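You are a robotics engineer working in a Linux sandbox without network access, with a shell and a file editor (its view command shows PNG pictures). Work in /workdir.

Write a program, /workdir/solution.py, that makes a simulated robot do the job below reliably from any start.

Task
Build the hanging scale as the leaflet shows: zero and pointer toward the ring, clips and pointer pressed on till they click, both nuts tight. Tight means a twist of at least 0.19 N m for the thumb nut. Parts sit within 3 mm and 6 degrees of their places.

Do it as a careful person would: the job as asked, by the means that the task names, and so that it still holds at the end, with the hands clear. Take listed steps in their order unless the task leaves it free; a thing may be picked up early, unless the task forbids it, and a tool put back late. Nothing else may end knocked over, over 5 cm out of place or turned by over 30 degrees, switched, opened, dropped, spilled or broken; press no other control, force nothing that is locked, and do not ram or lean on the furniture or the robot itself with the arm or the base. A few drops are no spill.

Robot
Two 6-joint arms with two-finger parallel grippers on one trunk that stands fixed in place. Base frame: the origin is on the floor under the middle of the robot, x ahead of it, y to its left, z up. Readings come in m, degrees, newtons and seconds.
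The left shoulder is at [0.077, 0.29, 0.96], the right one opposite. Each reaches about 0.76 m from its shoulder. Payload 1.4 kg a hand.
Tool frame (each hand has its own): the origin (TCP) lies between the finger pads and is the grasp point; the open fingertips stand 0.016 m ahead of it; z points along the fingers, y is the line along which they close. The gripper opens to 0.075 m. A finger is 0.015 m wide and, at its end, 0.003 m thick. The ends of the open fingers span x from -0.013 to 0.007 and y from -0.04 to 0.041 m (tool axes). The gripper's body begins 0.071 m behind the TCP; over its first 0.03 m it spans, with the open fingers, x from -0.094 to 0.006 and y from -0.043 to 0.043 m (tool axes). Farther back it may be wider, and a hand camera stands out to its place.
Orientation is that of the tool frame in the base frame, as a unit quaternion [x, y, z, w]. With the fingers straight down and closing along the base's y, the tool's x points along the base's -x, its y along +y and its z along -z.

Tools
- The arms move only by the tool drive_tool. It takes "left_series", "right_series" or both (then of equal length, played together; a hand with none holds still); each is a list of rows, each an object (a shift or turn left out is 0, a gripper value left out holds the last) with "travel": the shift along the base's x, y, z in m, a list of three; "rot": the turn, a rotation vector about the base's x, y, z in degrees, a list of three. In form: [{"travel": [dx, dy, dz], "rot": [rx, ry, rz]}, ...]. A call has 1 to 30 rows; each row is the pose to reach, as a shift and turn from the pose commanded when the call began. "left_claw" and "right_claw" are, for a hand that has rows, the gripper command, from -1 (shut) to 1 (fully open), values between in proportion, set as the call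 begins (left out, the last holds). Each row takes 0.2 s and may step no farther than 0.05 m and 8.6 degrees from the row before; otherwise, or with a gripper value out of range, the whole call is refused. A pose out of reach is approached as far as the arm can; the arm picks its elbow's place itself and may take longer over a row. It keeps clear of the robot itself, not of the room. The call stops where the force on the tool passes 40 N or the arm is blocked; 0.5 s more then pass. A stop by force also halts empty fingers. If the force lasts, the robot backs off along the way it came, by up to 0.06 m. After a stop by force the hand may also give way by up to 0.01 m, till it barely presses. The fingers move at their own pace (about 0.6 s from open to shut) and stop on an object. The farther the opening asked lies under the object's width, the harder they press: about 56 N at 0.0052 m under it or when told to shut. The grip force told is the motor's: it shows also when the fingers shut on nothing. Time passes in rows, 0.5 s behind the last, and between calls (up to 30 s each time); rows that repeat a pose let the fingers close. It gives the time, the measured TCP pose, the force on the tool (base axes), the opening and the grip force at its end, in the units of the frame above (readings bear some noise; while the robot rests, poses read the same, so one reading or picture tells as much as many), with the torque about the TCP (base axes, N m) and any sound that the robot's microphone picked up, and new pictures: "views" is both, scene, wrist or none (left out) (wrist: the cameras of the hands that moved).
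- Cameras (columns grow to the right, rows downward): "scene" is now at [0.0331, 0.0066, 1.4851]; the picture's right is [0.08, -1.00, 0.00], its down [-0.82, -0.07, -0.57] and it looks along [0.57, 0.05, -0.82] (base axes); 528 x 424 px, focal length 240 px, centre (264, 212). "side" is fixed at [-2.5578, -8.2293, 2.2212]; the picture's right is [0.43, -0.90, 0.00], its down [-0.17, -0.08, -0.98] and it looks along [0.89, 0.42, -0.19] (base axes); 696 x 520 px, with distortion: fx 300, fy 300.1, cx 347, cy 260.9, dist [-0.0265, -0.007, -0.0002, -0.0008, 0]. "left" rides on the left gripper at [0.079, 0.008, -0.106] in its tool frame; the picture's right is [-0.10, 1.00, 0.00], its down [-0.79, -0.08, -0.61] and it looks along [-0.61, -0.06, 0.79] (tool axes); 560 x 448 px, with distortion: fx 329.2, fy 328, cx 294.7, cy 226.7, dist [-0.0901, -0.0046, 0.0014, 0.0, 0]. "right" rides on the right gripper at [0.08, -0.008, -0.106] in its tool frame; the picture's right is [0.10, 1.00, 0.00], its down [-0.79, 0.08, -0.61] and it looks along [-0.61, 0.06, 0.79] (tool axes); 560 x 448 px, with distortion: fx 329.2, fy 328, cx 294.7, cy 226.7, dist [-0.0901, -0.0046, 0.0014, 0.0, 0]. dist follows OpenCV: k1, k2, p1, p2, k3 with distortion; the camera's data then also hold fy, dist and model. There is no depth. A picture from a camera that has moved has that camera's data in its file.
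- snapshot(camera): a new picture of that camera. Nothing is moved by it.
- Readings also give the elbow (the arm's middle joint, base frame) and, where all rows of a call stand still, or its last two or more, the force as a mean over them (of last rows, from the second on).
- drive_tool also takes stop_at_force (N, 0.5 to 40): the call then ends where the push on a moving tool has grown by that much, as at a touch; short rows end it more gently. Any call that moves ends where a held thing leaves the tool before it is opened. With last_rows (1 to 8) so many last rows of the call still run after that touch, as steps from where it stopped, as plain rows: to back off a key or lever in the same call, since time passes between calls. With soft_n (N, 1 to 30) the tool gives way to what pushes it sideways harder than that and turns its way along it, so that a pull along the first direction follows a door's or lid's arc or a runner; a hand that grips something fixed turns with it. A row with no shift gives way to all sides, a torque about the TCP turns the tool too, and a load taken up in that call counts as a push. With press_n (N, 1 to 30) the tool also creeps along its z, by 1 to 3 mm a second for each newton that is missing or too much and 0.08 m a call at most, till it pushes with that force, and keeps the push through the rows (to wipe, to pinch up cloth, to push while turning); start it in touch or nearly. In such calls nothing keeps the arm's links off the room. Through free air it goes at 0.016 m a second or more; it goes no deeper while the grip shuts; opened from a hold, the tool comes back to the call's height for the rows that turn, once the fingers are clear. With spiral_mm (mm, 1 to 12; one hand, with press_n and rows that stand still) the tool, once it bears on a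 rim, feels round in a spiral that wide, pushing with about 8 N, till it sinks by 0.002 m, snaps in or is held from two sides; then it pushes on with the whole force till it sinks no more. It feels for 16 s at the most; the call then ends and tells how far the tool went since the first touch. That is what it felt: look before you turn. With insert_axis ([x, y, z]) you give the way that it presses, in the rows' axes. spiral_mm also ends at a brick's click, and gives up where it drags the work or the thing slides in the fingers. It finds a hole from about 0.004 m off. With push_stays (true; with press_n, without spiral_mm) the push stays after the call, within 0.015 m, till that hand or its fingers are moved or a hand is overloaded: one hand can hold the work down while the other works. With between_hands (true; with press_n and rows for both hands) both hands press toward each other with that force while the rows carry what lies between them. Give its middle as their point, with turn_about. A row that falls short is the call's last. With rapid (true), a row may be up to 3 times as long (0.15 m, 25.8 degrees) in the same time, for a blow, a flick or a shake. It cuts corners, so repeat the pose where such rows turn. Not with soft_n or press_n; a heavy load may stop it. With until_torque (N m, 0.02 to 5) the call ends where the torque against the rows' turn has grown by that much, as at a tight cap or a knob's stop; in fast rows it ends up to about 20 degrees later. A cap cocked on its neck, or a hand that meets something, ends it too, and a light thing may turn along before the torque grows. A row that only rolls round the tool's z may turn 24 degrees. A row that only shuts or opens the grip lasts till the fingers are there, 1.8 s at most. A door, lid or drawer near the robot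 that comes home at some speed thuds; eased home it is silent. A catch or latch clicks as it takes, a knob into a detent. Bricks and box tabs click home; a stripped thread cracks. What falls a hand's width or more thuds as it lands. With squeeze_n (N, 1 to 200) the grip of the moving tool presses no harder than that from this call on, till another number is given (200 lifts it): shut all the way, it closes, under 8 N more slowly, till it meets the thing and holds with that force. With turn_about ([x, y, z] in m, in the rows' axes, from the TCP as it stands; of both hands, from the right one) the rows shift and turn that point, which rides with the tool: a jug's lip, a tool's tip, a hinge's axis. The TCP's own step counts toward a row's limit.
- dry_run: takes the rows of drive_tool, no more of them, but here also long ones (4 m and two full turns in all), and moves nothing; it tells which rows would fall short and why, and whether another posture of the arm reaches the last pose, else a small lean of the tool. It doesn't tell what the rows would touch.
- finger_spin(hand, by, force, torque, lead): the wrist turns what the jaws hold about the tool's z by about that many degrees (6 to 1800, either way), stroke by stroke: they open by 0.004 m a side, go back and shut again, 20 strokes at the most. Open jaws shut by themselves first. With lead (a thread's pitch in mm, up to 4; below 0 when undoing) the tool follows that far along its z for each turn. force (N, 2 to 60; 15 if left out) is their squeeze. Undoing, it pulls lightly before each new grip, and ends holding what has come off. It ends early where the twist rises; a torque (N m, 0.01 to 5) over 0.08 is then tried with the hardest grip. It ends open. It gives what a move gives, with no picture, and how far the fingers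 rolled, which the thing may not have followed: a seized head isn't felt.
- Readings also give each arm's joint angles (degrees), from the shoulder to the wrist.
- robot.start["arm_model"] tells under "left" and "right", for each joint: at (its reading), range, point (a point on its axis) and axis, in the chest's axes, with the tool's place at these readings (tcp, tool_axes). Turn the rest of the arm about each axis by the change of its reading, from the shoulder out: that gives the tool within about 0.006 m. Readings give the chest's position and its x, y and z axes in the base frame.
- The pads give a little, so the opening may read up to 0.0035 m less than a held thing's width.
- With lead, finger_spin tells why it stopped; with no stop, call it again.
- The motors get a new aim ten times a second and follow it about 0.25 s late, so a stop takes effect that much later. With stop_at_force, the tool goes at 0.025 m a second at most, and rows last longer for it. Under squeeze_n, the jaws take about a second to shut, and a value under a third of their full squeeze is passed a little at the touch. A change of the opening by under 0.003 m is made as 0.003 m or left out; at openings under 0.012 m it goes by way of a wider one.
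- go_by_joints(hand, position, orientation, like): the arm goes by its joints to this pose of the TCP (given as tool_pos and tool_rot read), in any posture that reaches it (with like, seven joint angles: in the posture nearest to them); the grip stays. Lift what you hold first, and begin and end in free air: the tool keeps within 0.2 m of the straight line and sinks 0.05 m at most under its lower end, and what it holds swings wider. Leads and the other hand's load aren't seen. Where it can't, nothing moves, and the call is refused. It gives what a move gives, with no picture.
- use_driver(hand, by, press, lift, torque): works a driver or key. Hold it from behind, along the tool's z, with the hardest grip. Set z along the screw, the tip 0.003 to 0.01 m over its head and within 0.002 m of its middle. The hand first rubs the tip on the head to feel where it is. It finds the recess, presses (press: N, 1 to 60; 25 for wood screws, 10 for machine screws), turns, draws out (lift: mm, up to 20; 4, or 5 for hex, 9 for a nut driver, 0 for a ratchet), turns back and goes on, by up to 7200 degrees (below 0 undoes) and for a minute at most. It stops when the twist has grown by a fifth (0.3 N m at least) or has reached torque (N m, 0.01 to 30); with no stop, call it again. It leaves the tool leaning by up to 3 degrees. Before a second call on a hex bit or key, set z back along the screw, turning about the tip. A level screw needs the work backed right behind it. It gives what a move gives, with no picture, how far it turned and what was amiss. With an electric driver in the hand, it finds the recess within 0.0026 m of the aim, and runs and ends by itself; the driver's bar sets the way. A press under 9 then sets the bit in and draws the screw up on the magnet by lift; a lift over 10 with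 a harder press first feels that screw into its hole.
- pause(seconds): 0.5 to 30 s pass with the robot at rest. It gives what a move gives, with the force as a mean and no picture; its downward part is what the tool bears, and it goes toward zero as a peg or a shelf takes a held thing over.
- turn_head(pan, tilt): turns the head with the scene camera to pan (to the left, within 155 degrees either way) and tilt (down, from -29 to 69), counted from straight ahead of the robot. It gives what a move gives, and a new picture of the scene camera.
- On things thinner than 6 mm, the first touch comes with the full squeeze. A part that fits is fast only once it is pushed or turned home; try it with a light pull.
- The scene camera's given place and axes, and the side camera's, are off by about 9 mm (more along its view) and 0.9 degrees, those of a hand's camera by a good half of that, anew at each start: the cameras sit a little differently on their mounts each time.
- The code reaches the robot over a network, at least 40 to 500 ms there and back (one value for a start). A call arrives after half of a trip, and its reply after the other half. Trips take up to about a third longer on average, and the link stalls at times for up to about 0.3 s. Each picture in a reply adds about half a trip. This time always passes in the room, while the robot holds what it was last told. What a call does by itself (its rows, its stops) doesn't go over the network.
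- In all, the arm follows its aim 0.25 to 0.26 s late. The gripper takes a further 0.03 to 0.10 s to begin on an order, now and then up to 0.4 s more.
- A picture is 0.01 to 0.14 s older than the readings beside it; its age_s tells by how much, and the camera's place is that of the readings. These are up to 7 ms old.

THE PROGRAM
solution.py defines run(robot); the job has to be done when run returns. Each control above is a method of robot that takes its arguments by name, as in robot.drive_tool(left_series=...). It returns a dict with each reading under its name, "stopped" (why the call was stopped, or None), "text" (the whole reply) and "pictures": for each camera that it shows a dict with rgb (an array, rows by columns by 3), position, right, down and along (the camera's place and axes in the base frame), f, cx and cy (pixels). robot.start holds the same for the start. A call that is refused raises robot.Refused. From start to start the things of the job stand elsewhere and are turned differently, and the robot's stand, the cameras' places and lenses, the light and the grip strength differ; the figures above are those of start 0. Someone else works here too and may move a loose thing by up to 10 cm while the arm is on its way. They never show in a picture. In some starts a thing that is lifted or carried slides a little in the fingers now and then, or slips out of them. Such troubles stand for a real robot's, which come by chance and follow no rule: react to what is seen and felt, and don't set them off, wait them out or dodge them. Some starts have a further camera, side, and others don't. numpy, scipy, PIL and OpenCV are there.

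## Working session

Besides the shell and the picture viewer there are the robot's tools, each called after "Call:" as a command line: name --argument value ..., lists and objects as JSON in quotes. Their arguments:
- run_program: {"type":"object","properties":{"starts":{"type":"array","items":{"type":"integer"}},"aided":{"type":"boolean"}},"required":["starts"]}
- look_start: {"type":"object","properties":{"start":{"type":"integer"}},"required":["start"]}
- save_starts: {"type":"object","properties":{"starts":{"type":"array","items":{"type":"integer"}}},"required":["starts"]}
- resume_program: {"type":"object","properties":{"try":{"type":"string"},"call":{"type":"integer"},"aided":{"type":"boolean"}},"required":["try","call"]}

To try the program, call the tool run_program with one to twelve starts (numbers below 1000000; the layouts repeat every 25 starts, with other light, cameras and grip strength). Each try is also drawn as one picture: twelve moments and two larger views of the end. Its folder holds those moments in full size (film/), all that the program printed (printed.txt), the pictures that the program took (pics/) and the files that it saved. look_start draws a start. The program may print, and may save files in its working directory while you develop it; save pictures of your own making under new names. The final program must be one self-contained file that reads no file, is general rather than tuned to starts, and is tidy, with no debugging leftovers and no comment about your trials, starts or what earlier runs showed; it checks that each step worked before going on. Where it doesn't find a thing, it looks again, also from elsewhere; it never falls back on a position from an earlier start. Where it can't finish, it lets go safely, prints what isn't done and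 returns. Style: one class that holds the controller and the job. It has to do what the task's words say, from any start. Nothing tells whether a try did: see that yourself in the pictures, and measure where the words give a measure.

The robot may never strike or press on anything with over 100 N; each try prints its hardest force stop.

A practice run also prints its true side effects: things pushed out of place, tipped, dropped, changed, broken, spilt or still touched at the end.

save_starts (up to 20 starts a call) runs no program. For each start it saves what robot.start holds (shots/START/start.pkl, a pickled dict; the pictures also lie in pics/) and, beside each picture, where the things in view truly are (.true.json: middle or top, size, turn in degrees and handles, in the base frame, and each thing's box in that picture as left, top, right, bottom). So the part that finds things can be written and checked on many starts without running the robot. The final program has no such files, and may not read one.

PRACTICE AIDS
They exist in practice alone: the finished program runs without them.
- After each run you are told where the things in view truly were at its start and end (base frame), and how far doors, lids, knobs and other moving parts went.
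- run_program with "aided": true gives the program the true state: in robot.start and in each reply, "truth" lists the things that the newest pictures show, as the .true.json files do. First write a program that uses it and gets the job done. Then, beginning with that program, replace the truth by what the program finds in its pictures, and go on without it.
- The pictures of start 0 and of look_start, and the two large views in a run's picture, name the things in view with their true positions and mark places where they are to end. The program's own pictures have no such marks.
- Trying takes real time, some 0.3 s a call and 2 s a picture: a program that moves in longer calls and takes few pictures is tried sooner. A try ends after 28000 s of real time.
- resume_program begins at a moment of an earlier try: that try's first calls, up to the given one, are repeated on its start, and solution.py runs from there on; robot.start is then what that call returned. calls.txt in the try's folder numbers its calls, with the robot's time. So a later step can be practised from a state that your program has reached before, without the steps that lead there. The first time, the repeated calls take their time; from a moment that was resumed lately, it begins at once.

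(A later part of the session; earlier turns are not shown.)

View /workdir/runs/003_start5/film.png

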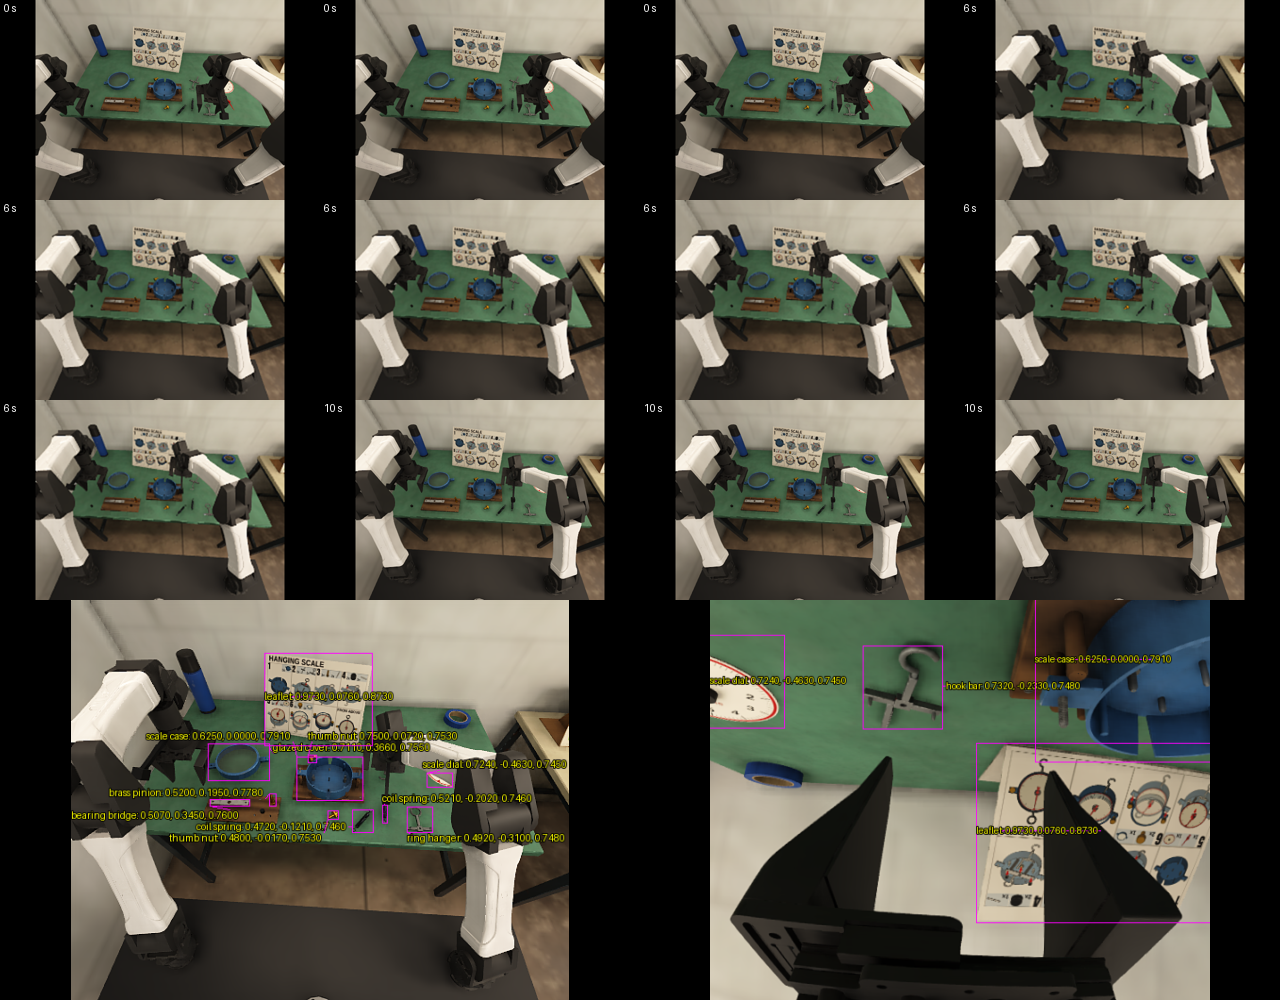

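```bash
cd /workdir; cat > kin.py <<'E'
import numpy as np, pickle
from scipy.spatial.transform import Rotation as Rot
DOWN=Rot.from_quat([0,1,0,0])
class Arm:
    def __init__(s,m,chest=(0,0,0.96)):
        s.idx=[0,1,3,4,5,6]
        s.at=np.array(m['at'])[s.idx]; s.rng=np.array(m['range'])[s.idx]
        s.pt=np.array(m['point'])[s.idx]+chest; s.ax=np.array(m['axis'])[s.idx]
        s.ax/=np.linalg.norm(s.ax,axis=1)[:,None]
        s.tcp=np.array(m['tcp'])+chest; s.R0=Rot.from_matrix(np.array(m['tool_axes']).T).as_matrix()
    def fk(s,q,full=False):
        R=np.eye(3);t=np.zeros(3);P=[];A=[]
        for i in range(6):
            p=R@s.pt[i]+t;a=R@s.ax[i];P.append(p);A.append(a)
            Q=Rot.from_rotvec(a*np.radians(q[i]-s.at[i])).as_matrix()
            R=Q@R;t=Q@(t-p)+p
        p=R@s.tcp+t;R=R@s.R0
        return (p,R,np.array(P),np.array(A)) if full else (p,R)
    def ik(s,p,R,q0,lim=True):
        q=np.array(q0,float)
        for _ in range(60):
            pp,RR,P,A=s.fk(q,True)
            e=np.r_[p-pp,0.2*Rot.from_matrix(R@RR.T).as_rotvec()]
            if np.linalg.norm(e)<1e-5:break
            J=np.vstack([np.cross(A,pp-P).T,0.2*A.T])
            dq=np.linalg.solve(J.T@J+1e-5*np.eye(6),J.T@e)
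            dq*=min(1,0.3/np.abs(dq).max())
            q+=np.degrees(dq)
            if lim:q=np.clip(q,s.rng[:,0],s.rng[:,1])
        return q,np.linalg.norm(e)
if __name__=='__main__':
    d=pickle.load(open('shots/5/start.pkl','rb'))
    a=Arm(d['arm_model']['right'])
    np.set_printoptions(precision=3,suppress=True,linewidth=200)
    print(a.fk([17.0, 40.2, 79.8, 21.5, 101.1, 13.4]))
    for p in ([0.55,0,0.95],[0.68,0.03,0.95],[0.75,0.03,0.95]):
        print(a.ik(np.array(p),(Rot.from_euler('y',-40,degrees=True)*DOWN).as_matrix(),a.at))
    for yaw in (0,90,-90,180):
      print('yaw',yaw)
      for z in (0.75,0.8,0.85,0.9,0.95):
        out=[]
        for y in (-0.5,-0.3,-0.1,0.0,0.1,0.2,0.3):
            best=0
            q=a.at.copy(); q[5]=np.clip(q[5]-yaw,-110,110)
            for x in np.arange(0.2,0.9,0.02):
                q,e=a.ik(np.array([x,y,z]),(Rot.from_euler('z',yaw,degrees=True)*DOWN).as_matrix(),q)
                if e<1e-3:best=x
            out.append(best)
        print(z,np.array(out))
E
python3 kin.py
```

```text
(array([ 0.59 , -0.161,  0.877]), array([[-0.768,  0.006,  0.641],
       [ 0.003,  1.   , -0.006],
       [-0.641, -0.002, -0.768]]))
(array([ 35.749,  50.071,  45.189,  50.488, 112.055,  28.877]), np.float64(3.6983465519808916e-07))
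(array([ 31.078,  67.352,  19.865,  56.005, 109.151,  24.57 ]), np.float64(0.09282019391885549))
(array([ 28.015,  68.781,  19.865,  54.404, 106.74 ,  22.312]), np.float64(0.15220404633585746))
yaw 0
0.75 [0.5  0.54 0.5  0.46 0.36 0.2  0.  ]
0.8 [0.5  0.54 0.5  0.44 0.36 0.   0.  ]
0.85 [0.48 0.52 0.48 0.42 0.34 0.   0.  ]
0.9 [0.46 0.5  0.46 0.4  0.3  0.   0.  ]
0.95 [0.42 0.46 0.42 0.36 0.24 0.   0.  ]
yaw 90
0.75 [0.56 0.58 0.52 0.46 0.36 0.   0.  ]
0.8 [0.56 0.58 0.52 0.46 0.34 0.   0.  ]
0.85 [0.54 0.56 0.5  0.44 0.32 0.   0.  ]
0.9 [0.52 0.54 0.48 0.4  0.28 0.   0.  ]
0.95 [0.48 0.5  0.44 0.36 0.   0.   0.  ]
yaw -90
0.75 [0.52 0.58 0.56 0.   0.   0.   0.  ]
0.8 [0.52 0.58 0.56 0.   0.   0.   0.  ]
0.85 [0.5  0.56 0.54 0.   0.   0.   0.  ]
0.9 [0.48 0.54 0.52 0.   0.   0.   0.  ]
0.95 [0.44 0.5  0.48 0.   0.   0.   0.  ]
yaw 180
0.75 [0.   0.   0.2  0.26 0.3  0.28 0.  ]
0.8 [0.   0.   0.2  0.26 0.3  0.28 0.  ]
0.85 [0.   0.   0.2  0.26 0.3  0.24 0.  ]
0.9 [0.   0.   0.2  0.26 0.3  0.   0.  ]
0.95 [0.   0.   0.2  0.26 0.3  0.   0.  ]
```

```bash
cd /workdir
cat > base.py <<'E'
import numpy as np, cv2, pickle
from scipy.spatial.transform import Rotation as Rot
DOWN=Rot.from_quat([0,1,0,0])
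np.set_printoptions(precision=4,suppress=True,linewidth=200)
def ori(az,tilt,roll=0):
    return Rot.from_euler('z',az,degrees=True)*Rot.from_euler('y',-tilt,degrees=True)*Rot.from_euler('z',roll,degrees=True)*DOWN
class J:
    def __init__(s,r):
        s.r=r; s.last=r.start; s.n=0
    def pose(s,h):
        return np.array(s.last[h+'_tool_pos']),Rot.from_quat(s.last[h+'_tool_rot'])
    def move(s,h,p,R,**kw):
        p=np.array(p,float)
        for _ in range(3):
            p0,R0=s.pose(h)
            d=p-p0; rv=(R*R0.inv()).as_rotvec(degrees=True)
            n=max(1,int(np.ceil(max(np.linalg.norm(d)/0.035,np.linalg.norm(rv)/8))))
            m=min(n,30)
            rows=[{'travel':list(d*(i+1)/n),'rot':list(rv*(i+1)/n)} for i in range(m)]
            o=s.r.drive_tool(**{h+'_series':rows},**kw)
            s.last=o
            if m==n or o['stopped']: break
        print(h,p,o[h+'_tool_pos'],o[h+'_joint angles'],o['stopped'],[l for l in o['text'].split('\n') if 'reach' in l])
        return o
    def look(s,h,c,R):
        cam=np.array([0.079,0.008,-0.106]) if h=='left' else np.array([0.08,-0.008,-0.106])
        return s.move(h,np.array(c)-R.apply(cam),R,views='wrist')
E
cat base.py > solution.py; cat >> solution.py <<'E'
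def run(robot):
    j=J(robot)
    j.move('left',[0.5,0.33,1.0],ori(0,45))
    print([t for t in j.move('left',[0.6,0.33,1.02],ori(0,60),views='wrist')['truth']['things'] if t['name']=='leaflet'] if 0 else '')
    for c,az,t in (([0.62,0.28,0.95],0,60),([0.68,0.36,0.99],0,55),([0.68,0.28,0.99],0,55),([0.68,0.20,0.99],0,55),([0.69,0.20,0.92],0,55),([0.69,0.28,0.92],0,55),([0.69,0.36,0.92],0,55)):
        o=j.look('left',c,ori(az,t))
    print(o['truth'])
E
```

```text
(no output)
```

Call:
run_program --starts '[18]' --aided true

```text
start 18: the program ran to its end; ended at 9 s after 8 calls; force stops 0; side effects: none; picture: runs/004_start18/film.png
truly, at the start (base frame, m): ring hanger middle [0.41, -0.365, 0.748], turned -136.0 degrees; hook bar middle [0.62, -0.022, 0.748], turned 88.0 degrees; coil spring middle [0.372, 0.281, 0.746], turned 12.0 degrees; coil spring middle [0.391, -0.164, 0.746], turned -139.0 degrees; brass pinion middle [0.42, 0.395, 0.778], turned -90.0 degrees; bearing bridge middle [0.42, 0.542, 0.76], turned -90.0 degrees; scale dial middle [0.622, -0.237, 0.745], turned -94.0 degrees; glazed cover middle [0.692, 0.594, 0.755], turned 166.0 degrees; scale pointer middle [0.361, -0.015, 0.746], turned 10.0 degrees; thumb nut middle [0.382, 0.518, 0.761], turned -79.0 degrees; push clip middle [0.327, 0.549, 0.748], turned -101.0 degrees; thumb nut middle [0.518, 0.371, 0.753], turned -82.0 degrees; scale case middle [0.525, 0.2, 0.791], turned -90.0 degrees
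truly, at the end (base frame, m): ring hanger middle [0.41, -0.365, 0.748], turned -136.0 degrees; hook bar middle [0.62, -0.022, 0.748], turned 88.0 degrees; coil spring middle [0.372, 0.281, 0.746], turned 12.0 degrees; coil spring middle [0.391, -0.164, 0.746], turned -139.0 degrees; brass pinion middle [0.42, 0.395, 0.778], turned -90.0 degrees; bearing bridge middle [0.42, 0.542, 0.76], turned -90.0 degrees; scale dial middle [0.622, -0.237, 0.745], turned -94.0 degrees; glazed cover middle [0.692, 0.594, 0.755], turned 166.0 degrees; scale pointer middle [0.361, -0.015, 0.746], turned 10.0 degrees; thumb nut middle [0.382, 0.518, 0.761], turned -79.0 degrees; thumb nut middle [0.518, 0.371, 0.753], turned -82.0 degrees; leaflet middle [0.871, 0.103, 0.873], turned -85.0 degrees; scale case middle [0.525, 0.2, 0.791], turned -90.0 degrees
8, 0.9686] [2.7, 70.0, 0.0, 16.2, 33.6, 92.5, 1.2] None ['left hand out of reach, approached as far as the arm can: row 1 (row 1: the arm is stretched; short by 0.027 m and 1.0 degrees)']
left [0.8221 0.272  0.9239] [0.754, 0.2735, 0.9647] [2.7, 70.1, 0.0, 16.6, 33.7, 92.5, 1.2] None ['left hand out of reach, approached as far as the arm can: row 1 (row 1: the arm is stretched; short by 0.026 m and 2.0 degrees)']
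left [0.8221 0.352  0.9239] [0.7545, 0.2761, 0.9641] [2.5, 70.2, 0.0, 16.4, 33.6, 92.4, 1.2] None ['left hand out of reach, approached as far as the arm can: row 1 (row 1: the arm is stretched; short by 0.025 m and 1.0 degrees)']
[{'name': 'ring hanger', 'centre': [0.41, -0.365, 0.748], 'size': [0.082, 0.099, 0.018], 'yaw': -136.0, 'tilt': 0, 'foot_top_z': [0.739, 0.757]}, {'name': 'hook bar', 'centre': [0.62, -0.022, 0.748], 'size': [0.082, 0.161, 0.017], 'yaw': 88.0, 'tilt': 0, 'foot_top_z': [0.74, 0.757]}, {'name': 'coil spring', 'centre': [0.372, 0.281, 0.746], 'size': [0.013, 0.111, 0.013], 'yaw': 12.0, 'tilt': 0, 'foot_top_z': [0.74, 0.753]}, {'name': 'coil spring', 'centre': [0.391, -0.164, 0.746], 'size': [0.013, 0.111, 0.013], 'yaw': -139.0, 'tilt': 0, 'foot_top_z': [0.74, 0.753]}, {'name': 'brass pinion', 'centre': [0.42, 0.395, 0.778], 'size': [0.015, 0.015, 0.06], 'yaw': -90.0, 'tilt': 0, 'foot_top_z': [0.748, 0.808]}, {'name': 'bearing bridge', 'centre': [0.42, 0.542, 0.76], 'size': [0.136, 0.02, 0.006], 'yaw': -90.0, 'tilt': 0, 'foot_top_z': [0.757, 0.763]}, {'name': 'scale dial', 'centre': [0.622, -0.237, 0.745], 'size': [0.161, 0.161, 0.011], 'yaw': -94.0, 'tilt': 0, 'foot_top_z': [0.74, 0.751]}, {'name': 'glazed cover', 'centre': [0.692, 0.594, 0.755], 'size': [0.238, 0.172, 0.03], 'yaw': 166.0, 'tilt': 0, 'foot_top_z': [0.74, 0.77]}, {'name': 'scale pointer', 'centre': [0.361, -0.015, 0.746], 'size': [0.016, 0.092, 0.012], 'yaw': 10.0, 'tilt': 0, 'foot_top_z': [0.74, 0.752]}, {'name': 'thumb nut', 'centre': [0.382, 0.518, 0.761], 'size': [0.026, 0.026, 0.033], 'yaw': -79.0, 'tilt': 90, 'foot_top_z': [0.748, 0.774]}, {'name': 'thumb nut', 'centre': [0.518, 0.371, 0.753], 'size': [0.026, 0.026, 0.033], 'yaw': -82.0, 'tilt': 90, 'foot_top_z': [0.74, 0.766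]}, {'name': 'leaflet', 'centre': [0.871, 0.103, 0.873], 'size': [0.42, 0.193, 0.265], 'yaw': -85.0, 'tilt': 0, 'foot_top_z': [0.74, 1.005]}, {'name': 'scale case', 'centre': [0.525, 0.2, 0.791], 'size': [0.236, 0.171, 0.066], 'yaw': -90.0, 'tilt': 0, 'foot_top_z': [0.758, 0.824]}]
```

```bash
cd /workdir; sed -i "s/        print(h,p,o/        log(h,p,o/" base.py; sed -i "s/^def ori/LOG=open('log.txt','w')\ndef log(*a): print(*a,file=LOG,flush=True)\ndef ori/" base.py; cat base.py > solution.py; cat >> solution.py <<'E'
def run(robot):
    j=J(robot)
    j.move('left',[0.5,0.33,1.0],ori(0,45))
    for c,az,t in (([0.58,0.15,0.93],-15,65),([0.62,0.2,0.96],-10,70),([0.61,0.10,0.96],-20,70),([0.60,0.04,0.96],-25,70),([0.60,0.04,0.90],-25,70),([0.61,0.10,0.90],-20,70),([0.62,0.2,0.90],-10,70)):
        o=j.look('left',c,ori(az,t))
E
```

```text
(no output)
```

Call:
run_program --starts '[18]'

```text
start 18: the program ran to its end; ended at 12 s after 8 calls; force stops 0; side effects: none; picture: runs/005_start18/film.png
truly, at the start (base frame, m): ring hanger middle [0.41, -0.365, 0.748], turned -136.0 degrees; hook bar middle [0.62, -0.022, 0.748], turned 88.0 degrees; coil spring middle [0.372, 0.281, 0.746], turned 12.0 degrees; coil spring middle [0.391, -0.164, 0.746], turned -139.0 degrees; brass pinion middle [0.42, 0.395, 0.778], turned -90.0 degrees; bearing bridge middle [0.42, 0.542, 0.76], turned -90.0 degrees; scale dial middle [0.622, -0.237, 0.745], turned -94.0 degrees; glazed cover middle [0.692, 0.594, 0.755], turned 166.0 degrees; scale pointer middle [0.361, -0.015, 0.746], turned 10.0 degrees; thumb nut middle [0.382, 0.518, 0.761], turned -79.0 degrees; push clip middle [0.327, 0.549, 0.748], turned -101.0 degrees; thumb nut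 middle [0.518, 0.371, 0.753], turned -82.0 degrees; scale case middle [0.525, 0.2, 0.791], turned -90.0 degrees
truly, at the end (base frame, m): ring hanger middle [0.41, -0.365, 0.748], turned -136.0 degrees; hook bar middle [0.62, -0.022, 0.748], turned 88.0 degrees; coil spring middle [0.372, 0.281, 0.746], turned 12.0 degrees; coil spring middle [0.391, -0.164, 0.746], turned -139.0 degrees; brass pinion middle [0.42, 0.395, 0.778], turned -90.0 degrees; bearing bridge middle [0.42, 0.542, 0.76], turned -90.0 degrees; scale dial middle [0.622, -0.237, 0.745], turned -94.0 degrees; glazed cover middle [0.692, 0.594, 0.755], turned 166.0 degrees; scale pointer middle [0.361, -0.015, 0.746], turned 10.0 degrees; thumb nut middle [0.518, 0.371, 0.753], turned -82.0 degrees; leaflet middle [0.871, 0.103, 0.873], turned -85.0 degrees; scale case middle [0.525, 0.2, 0.791], turned -90.0 degrees
```

```bash
cd /workdir; cat runs/005_start18/log.txt 2>/dev/null | cut -c1-200; ls runs/005_start18 runs/005_start18/pics; cat > tile.py <<'E'
import sys,cv2,numpy as np
# tile.py out cols scale rot180 files...
out,cols,sc,rot=sys.argv[1],int(sys.argv[2]),float(sys.argv[3]),int(sys.argv[4])
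ims=[]
for f in sys.argv[5:]:
    im=cv2.imread(f)
    if rot and 'scene' not in f: im=im[::-1,::-1].copy()
    im=cv2.resize(im,(int(560*sc),int(448*sc)),interpolation=cv2.INTER_CUBIC if sc>1 else cv2.INTER_AREA)
    cv2.putText(im,f.split('/')[-1][:-4],(3,14),0,0.5,(0,255,255),1)
    ims.append(im)
while len(ims)%cols: ims.append(ims[0]*0)
cv2.imwrite(out,np.vstack([np.hstack(ims[i:i+cols]) for i in range(0,len(ims),cols)]))
E
python3 tile.py v/a.png 3 1 1 $(ls runs/005_start18/pics/*left.png | tail -n +3)
```

```text
left [0.5  0.33 1.  ] [0.4974, 0.3289, 0.9999] [-4.8, 6.3, 0.0, 102.4, 26.6, 86.3, -3.5] None []
left [0.703  0.1088 0.9568] [0.7028, 0.1118, 0.9583] [16.6, 49.4, 0.0, 61.7, 3.8, 91.7, 1.0] None []
left [0.7433 0.1701 0.998 ] [0.7458, 0.1687, 1.0003] [11.1, 54.4, 0.0, 47.4, 7.9, 91.3, 0.3] None []
left [0.7263 0.0492 0.998 ] [0.7259, 0.0501, 0.9975] [20.7, 60.8, 0.0, 35.6, 13.6, 90.8, 0.3] None []
left [ 0.7114 -0.0208  0.998 ] [0.7117, -0.0105, 0.9963] [25.7, 70.8, 0.0, 16.3, 22.7, 91.2, 0.4] None ['left hand out of reach, approached as far as the arm can: row 3 (row 3: the arm is stretched; s
left [ 0.7114 -0.0208  0.938 ] [0.712, -0.0193, 0.938] [26.4, 67.7, 0.0, 35.3, 7.5, 91.2, 0.4] None []
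left [0.7263 0.0492 0.938 ] [0.7261, 0.049, 0.9332] [20.8, 61.3, 0.0, 48.9, 0.3, 90.8, 0.2] None []
left [0.7433 0.1701 0.938 ] [0.7437, 0.1687, 0.9372] [11.1, 55.5, 0.0, 59.6, -5.4, 90.9, 0.3] None []
runs/005_start18:
calls.txt
film
film.png
log.txt
pics
printed.txt
solution.py

runs/005_start18/pics:
000_left.json
000_left.png
000_right.json
000_right.png
000_scene.json
000_scene.png
000_side.json
000_side.png
002_left.json
002_left.png
003_left.json
003_left.png
005_left.json
005_left.png
006_left.json
006_left.png
007_left.json
007_left.png
008_left.json
008_left.png
009_left.json
009_left.png
```

View /workdir/v/a.png

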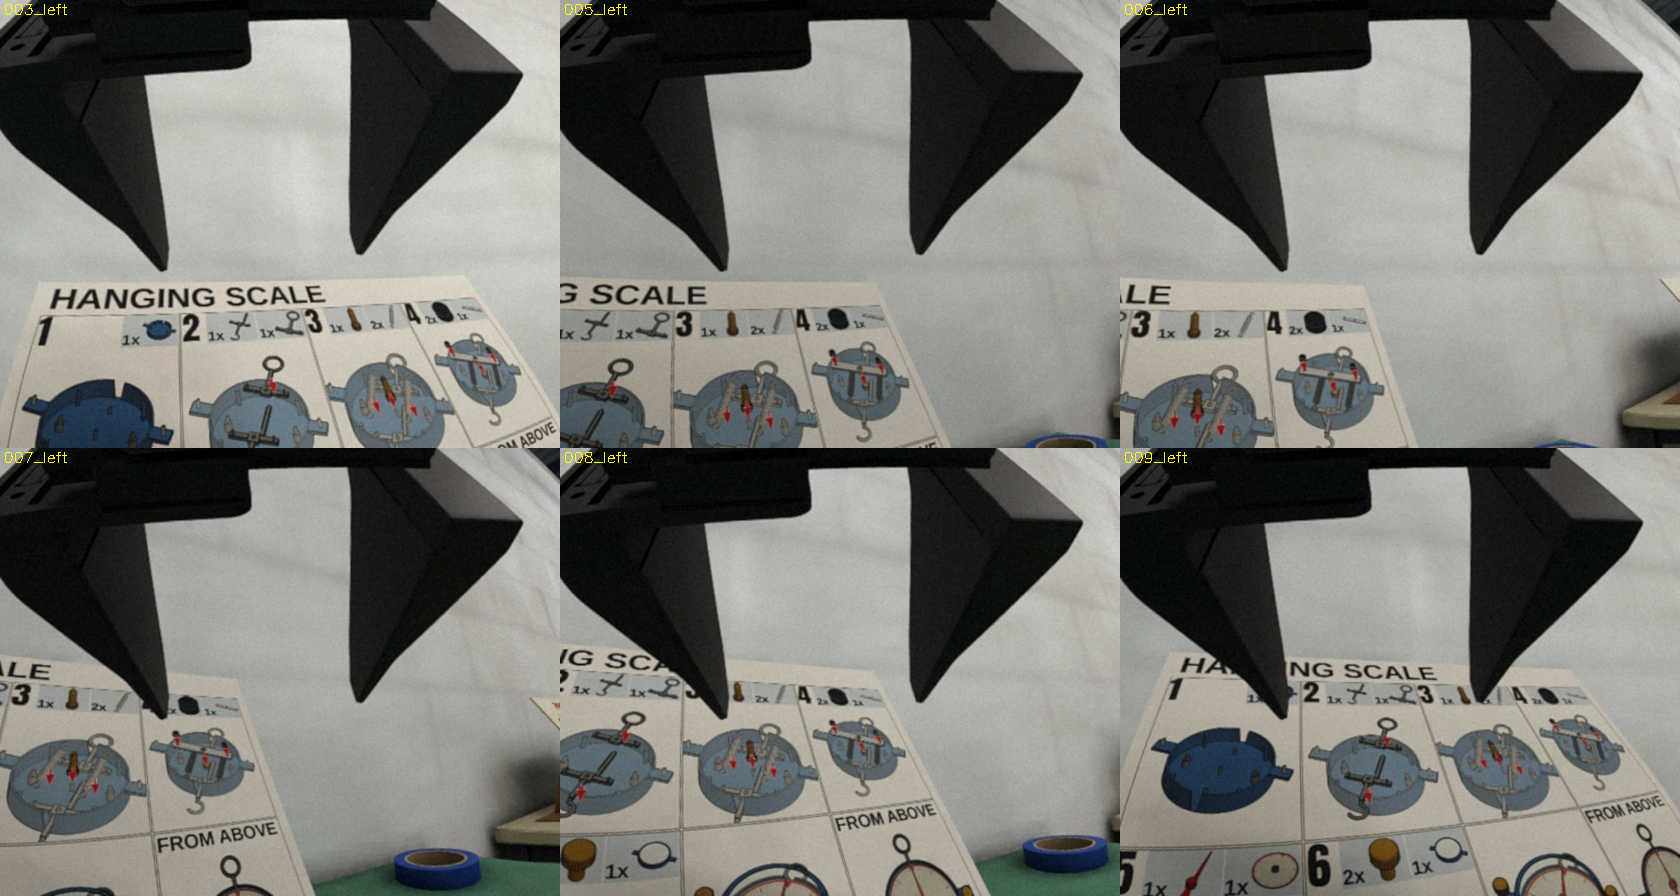

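```bash
cd /workdir; cat base.py > solution.py; cat >> solution.py <<'E'
def run(robot):
    j=J(robot)
    j.move('left',[0.5,0.33,1.0],ori(0,45))
    for c,az,t in (([0.62,0.22,0.94],-8,52),([0.61,0.10,0.94],-10,52),([0.595,0.02,0.94],-12,52),([0.60,0.02,0.885],-12,50),([0.62,0.10,0.885],-10,50),([0.64,0.2,0.885],-8,50)):
        o=j.look('left',c,ori(az,t))
    j.move('left',[0.6,0.2,0.98],ori(0,30))
    # case
    for c,az,t,r in (([0.40,0.2,0.97],0,10,0),([0.44,0.2,0.97],0,-5,0),([0.44,0.28,0.96],-30,5,0),([0.45,0.32,0.94],-60,10,0),([0.42,0.1,0.95],30,10,0),([0.36,0.2,0.9],0,30,0),([0.36,0.2,0.97],0,10,0),([0.33,0.42,0.95],0,0,0),([0.33,0.54,0.92],0,0,0),([0.28,0.28,0.9],0,0,0)):
        o=j.look('left',c,ori(az,t,r))
    j.move('left',[0.35,0.4,1.0],ori(0,10))
    for c,az,t,r in (([0.31,-0.365,0.9],0,0,0),([0.29,-0.164,0.89],0,0,0),([0.27,-0.02,0.89],0,0,0),([0.48,-0.06,0.91],15,15,0),([0.48,-0.237,0.93],0,10,0)):
        o=j.look('right',c,ori(az,t,r))
E
```

```text
(no output)
```

Call:
run_program --starts '[18]'

```text
start 18: the program ran to its end; ended at 39 s after 24 calls; force stops 0; side effects: none; picture: runs/006_start18/film.png
truly, at the start (base frame, m): ring hanger middle [0.41, -0.365, 0.748], turned -136.0 degrees; hook bar middle [0.62, -0.022, 0.748], turned 88.0 degrees; coil spring middle [0.372, 0.281, 0.746], turned 12.0 degrees; coil spring middle [0.391, -0.164, 0.746], turned -139.0 degrees; brass pinion middle [0.42, 0.395, 0.778], turned -90.0 degrees; bearing bridge middle [0.42, 0.542, 0.76], turned -90.0 degrees; scale dial middle [0.622, -0.237, 0.745], turned -94.0 degrees; glazed cover middle [0.692, 0.594, 0.755], turned 166.0 degrees; scale pointer middle [0.361, -0.015, 0.746], turned 10.0 degrees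; thumb nut middle [0.382, 0.518, 0.761], turned -79.0 degrees; push clip middle [0.327, 0.549, 0.748], turned -101.0 degrees; thumb nut middle [0.518, 0.371, 0.753], turned -82.0 degrees; scale case middle [0.525, 0.2, 0.791], turned -90.0 degrees
truly, at the end (base frame, m): ring hanger middle [0.41, -0.365, 0.748], turned -136.0 degrees; hook bar middle [0.62, -0.022, 0.748], turned 88.0 degrees; coil spring middle [0.372, 0.281, 0.746], turned 12.0 degrees; coil spring middle [0.391, -0.164, 0.746], turned -139.0 degrees; brass pinion middle [0.42, 0.395, 0.778], turned -90.0 degrees; bearing bridge middle [0.42, 0.542, 0.76], turned -90.0 degrees; scale dial middle [0.622, -0.237, 0.745], turned -94.0 degrees; glazed cover middle [0.692, 0.594, 0.755], turned 166.0 degrees; scale pointer middle [0.361, -0.015, 0.746], turned 10.0 degrees; thumb nut middle [0.382, 0.518, 0.761], turned -79.0 degrees; thumb nut middle [0.518, 0.371, 0.753], turned -82.0 degrees; scale case middle [0.525, 0.2, 0.791], turned -90.0 degrees; masking tape middle [0.94, -0.38, 0.752], turned -90.0 degrees; leaflet middle [0.871, 0.103, 0.873], turned -85.0 degrees
```

```bash
cd /workdir; ls runs/006_start18/pics/*.png | xargs -n1 basename | tr '\n' ' '; python3 tile.py v/a.png 3 1 1 $(ls runs/006_start18/pics/*left.png | tail -n +2 | head -6); python3 tile.py v/b.png 3 1 1 $(ls runs/006_start18/pics/*left.png | tail -n +8 | head -9);  python3 tile.py v/c.png 3 1 1 $(ls runs/006_start18/pics/*left.png | tail -n 1) $(ls runs/006_start18/pics/*right.png | tail -n +2)
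```

```text
000_left.png 000_right.png 000_scene.png 000_side.png 002_left.png 003_left.png 005_left.png 006_left.png 007_left.png 008_left.png 010_left.png 012_left.png 013_left.png 014_left.png 015_left.png 017_left.png 018_left.png 019_left.png 020_left.png 022_left.png 024_right.png 026_right.png 027_right.png 028_right.png 030_right.png 
```

View /workdir/v/a.png

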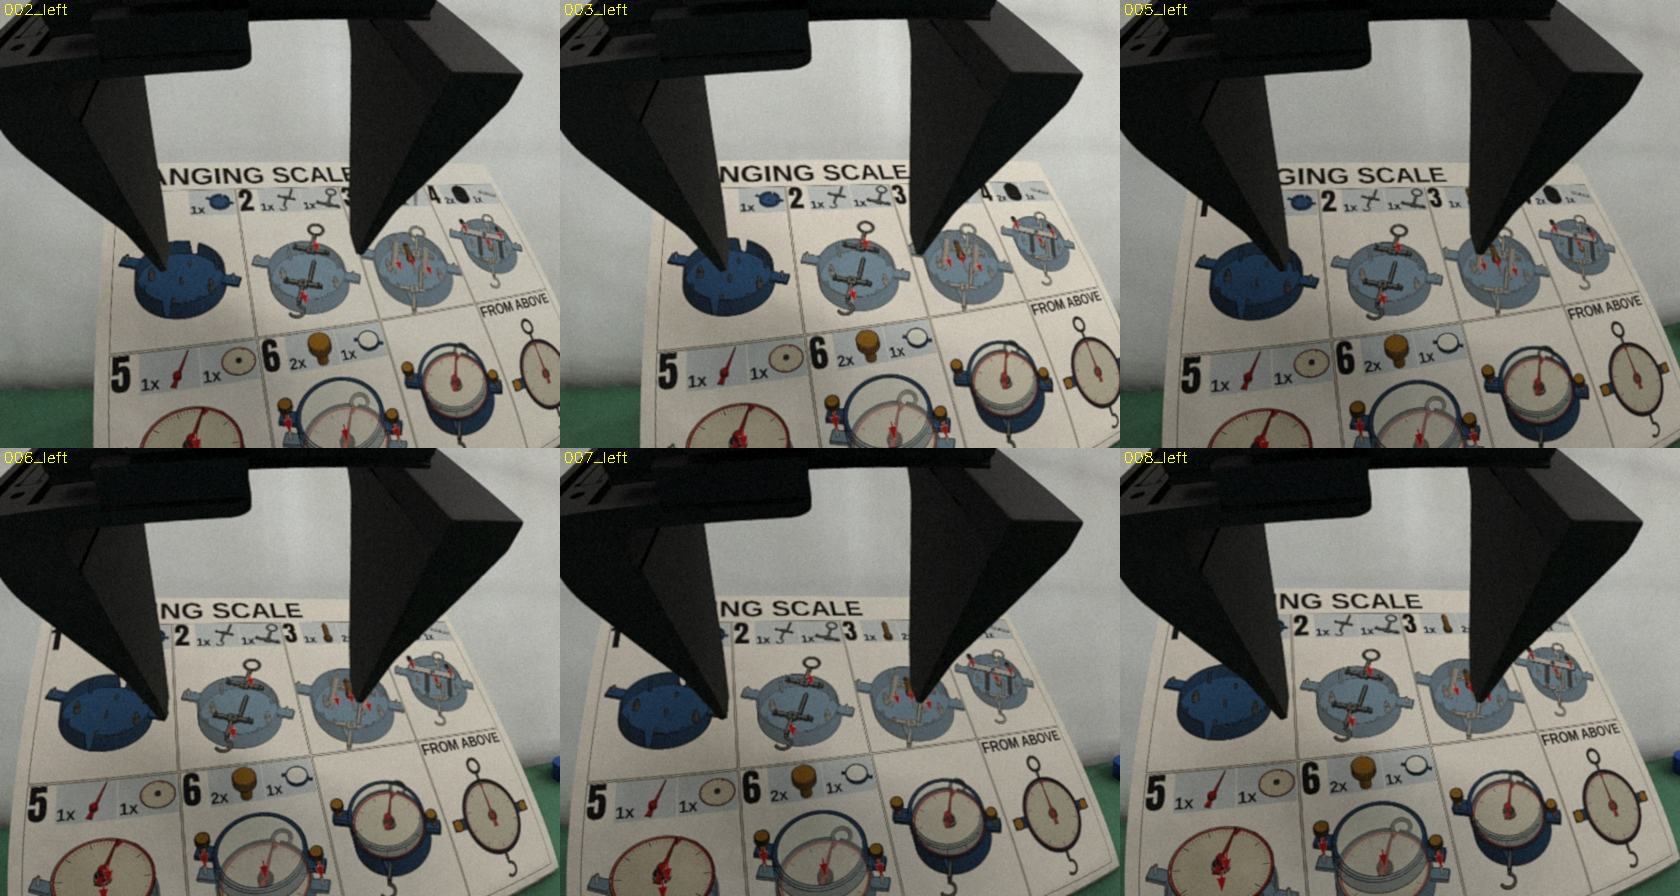

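View /workdir/v/b.png

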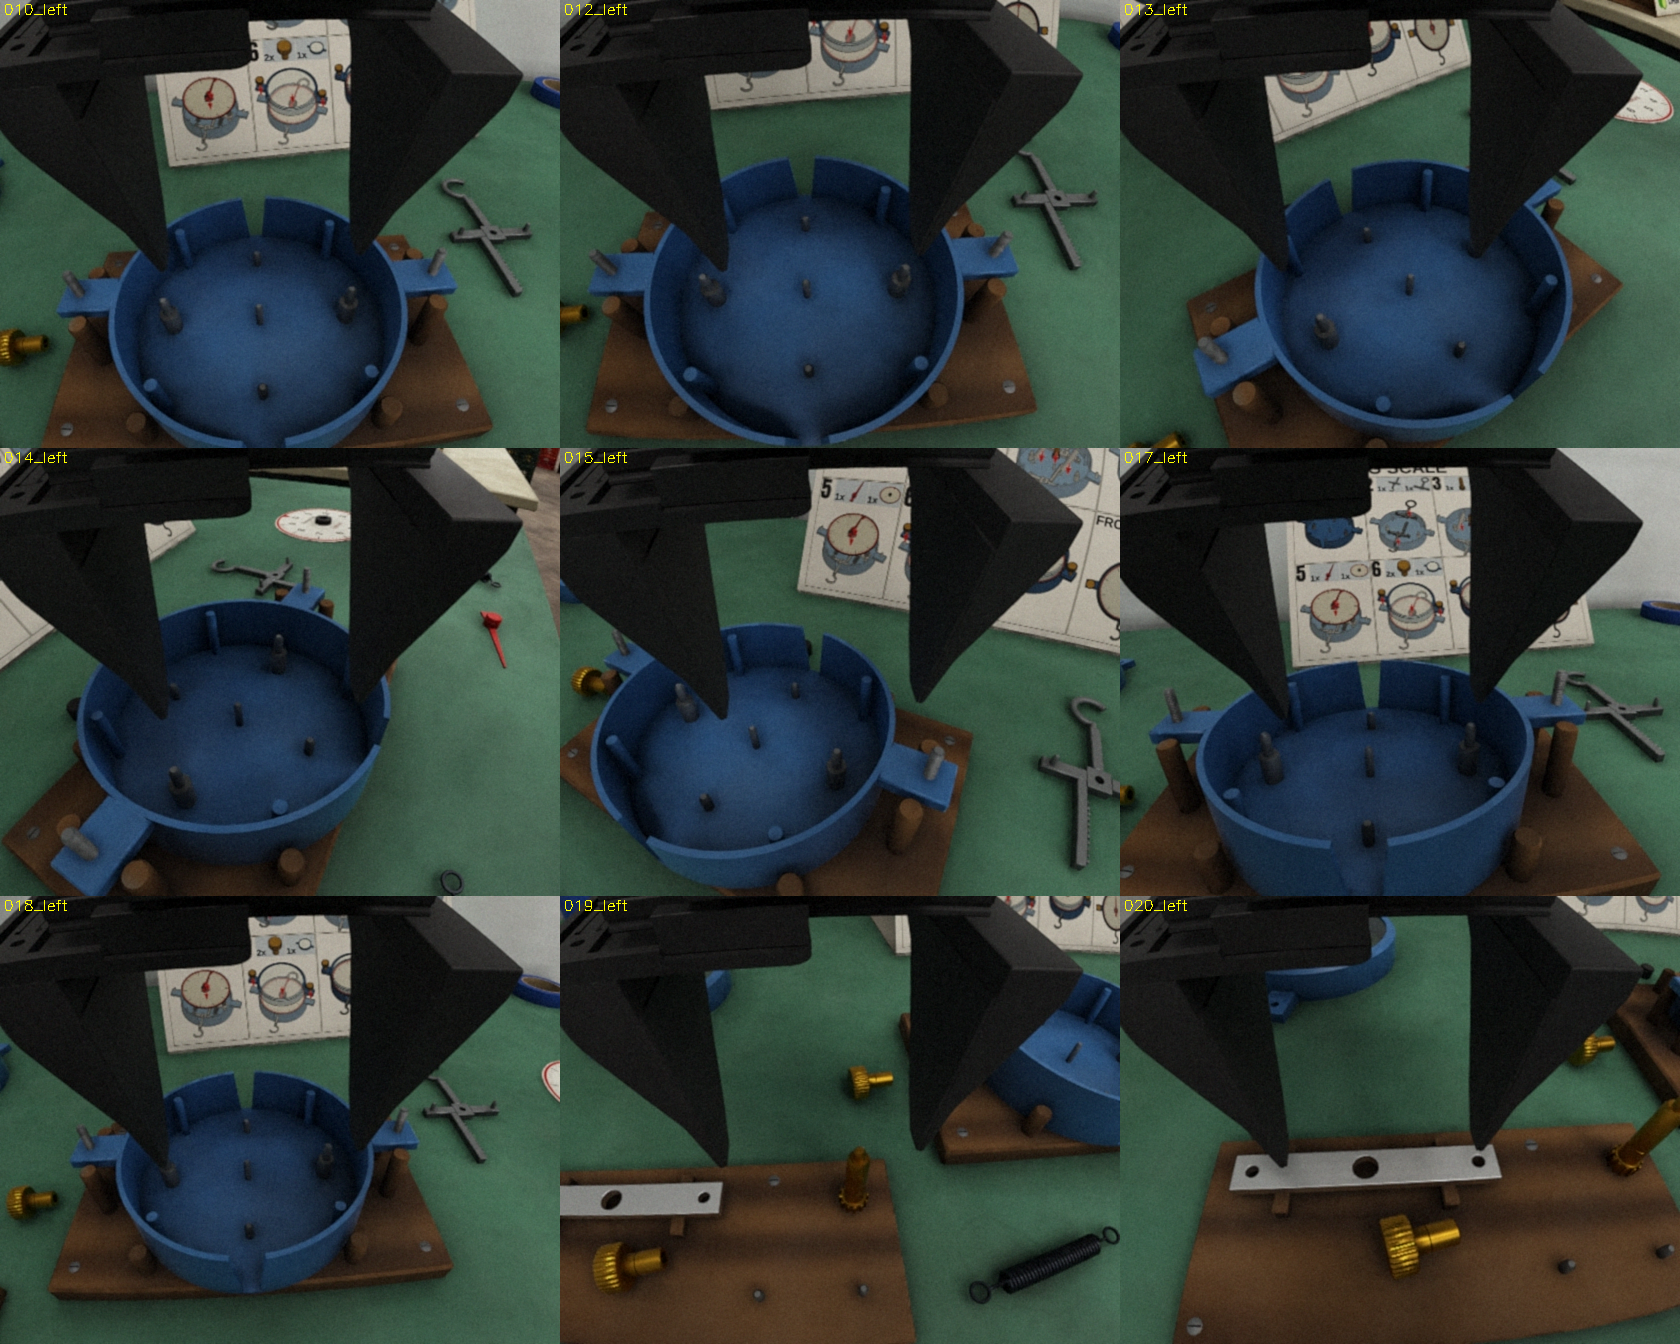

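View /workdir/v/c.png

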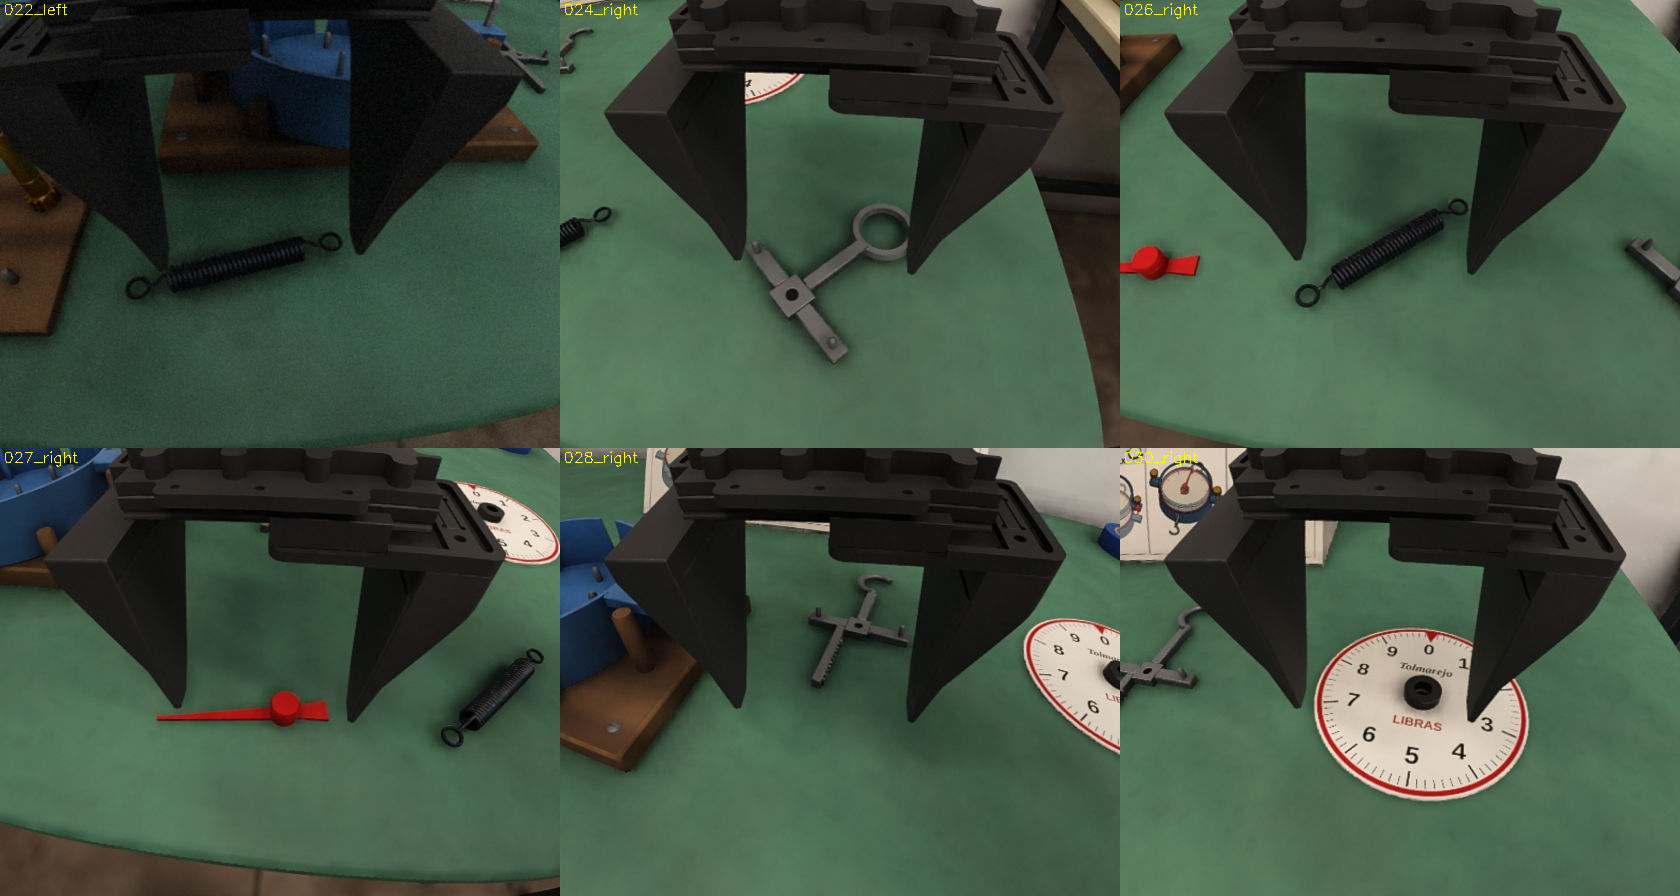

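```bash
cd /workdir; cat > crop.py <<'E'
import sys,cv2,numpy as np
# crop.py out cols size  file:cx:cy:half[:gain] ... (coordinates in the 180-rotated picture)
out,cols,size=sys.argv[1],int(sys.argv[2]),int(sys.argv[3])
ims=[]
for a in sys.argv[4:]:
    p=a.split(':'); im=cv2.imread(p[0])
    if 'scene' not in p[0]: im=im[::-1,::-1]
    cx,cy,h=map(int,p[1:4]); g=float(p[4]) if len(p)>4 else 1
    im=cv2.copyMakeBorder(im,300,300,300,300,0)[cy+300-h:cy+300+h,cx+300-h:cx+300+h]
    im=np.clip(255*(im/255.)**(1/g),0,255).astype(np.uint8)
    ims.append(cv2.resize(im,(size,size),interpolation=cv2.INTER_CUBIC))
while len(ims)%cols: ims.append(ims[0]*0)
cv2.imwrite(out,np.vstack([np.hstack(ims[i:i+cols]) for i in range(0,len(ims),cols)]))
E
P=runs/006_start18/pics; Q=runs/005_start18/pics
python3 crop.py v/a.png 4 400 $Q/009_left.png:262:320:65:1.2 $Q/008_left.png:190:300:65:1.2 $Q/008_left.png:310:300:50:1.2 $P/008_left.png:255:400:70:1.2 $P/008_left.png:395:375:60:1.2 $P/008_left.png:495:370:60:1.2 $P/015_left.png:290:90:60:1.2  $P/012_left.png:245:290:110:1.8 $P/024_right.png:270:280:90:1.3 $P/028_right.png:300:185:65:1.3 $P/026_right.png:260:250:100:1.6 $P/020_left.png:270:320:90:1.5
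```

```text
(no output)
```

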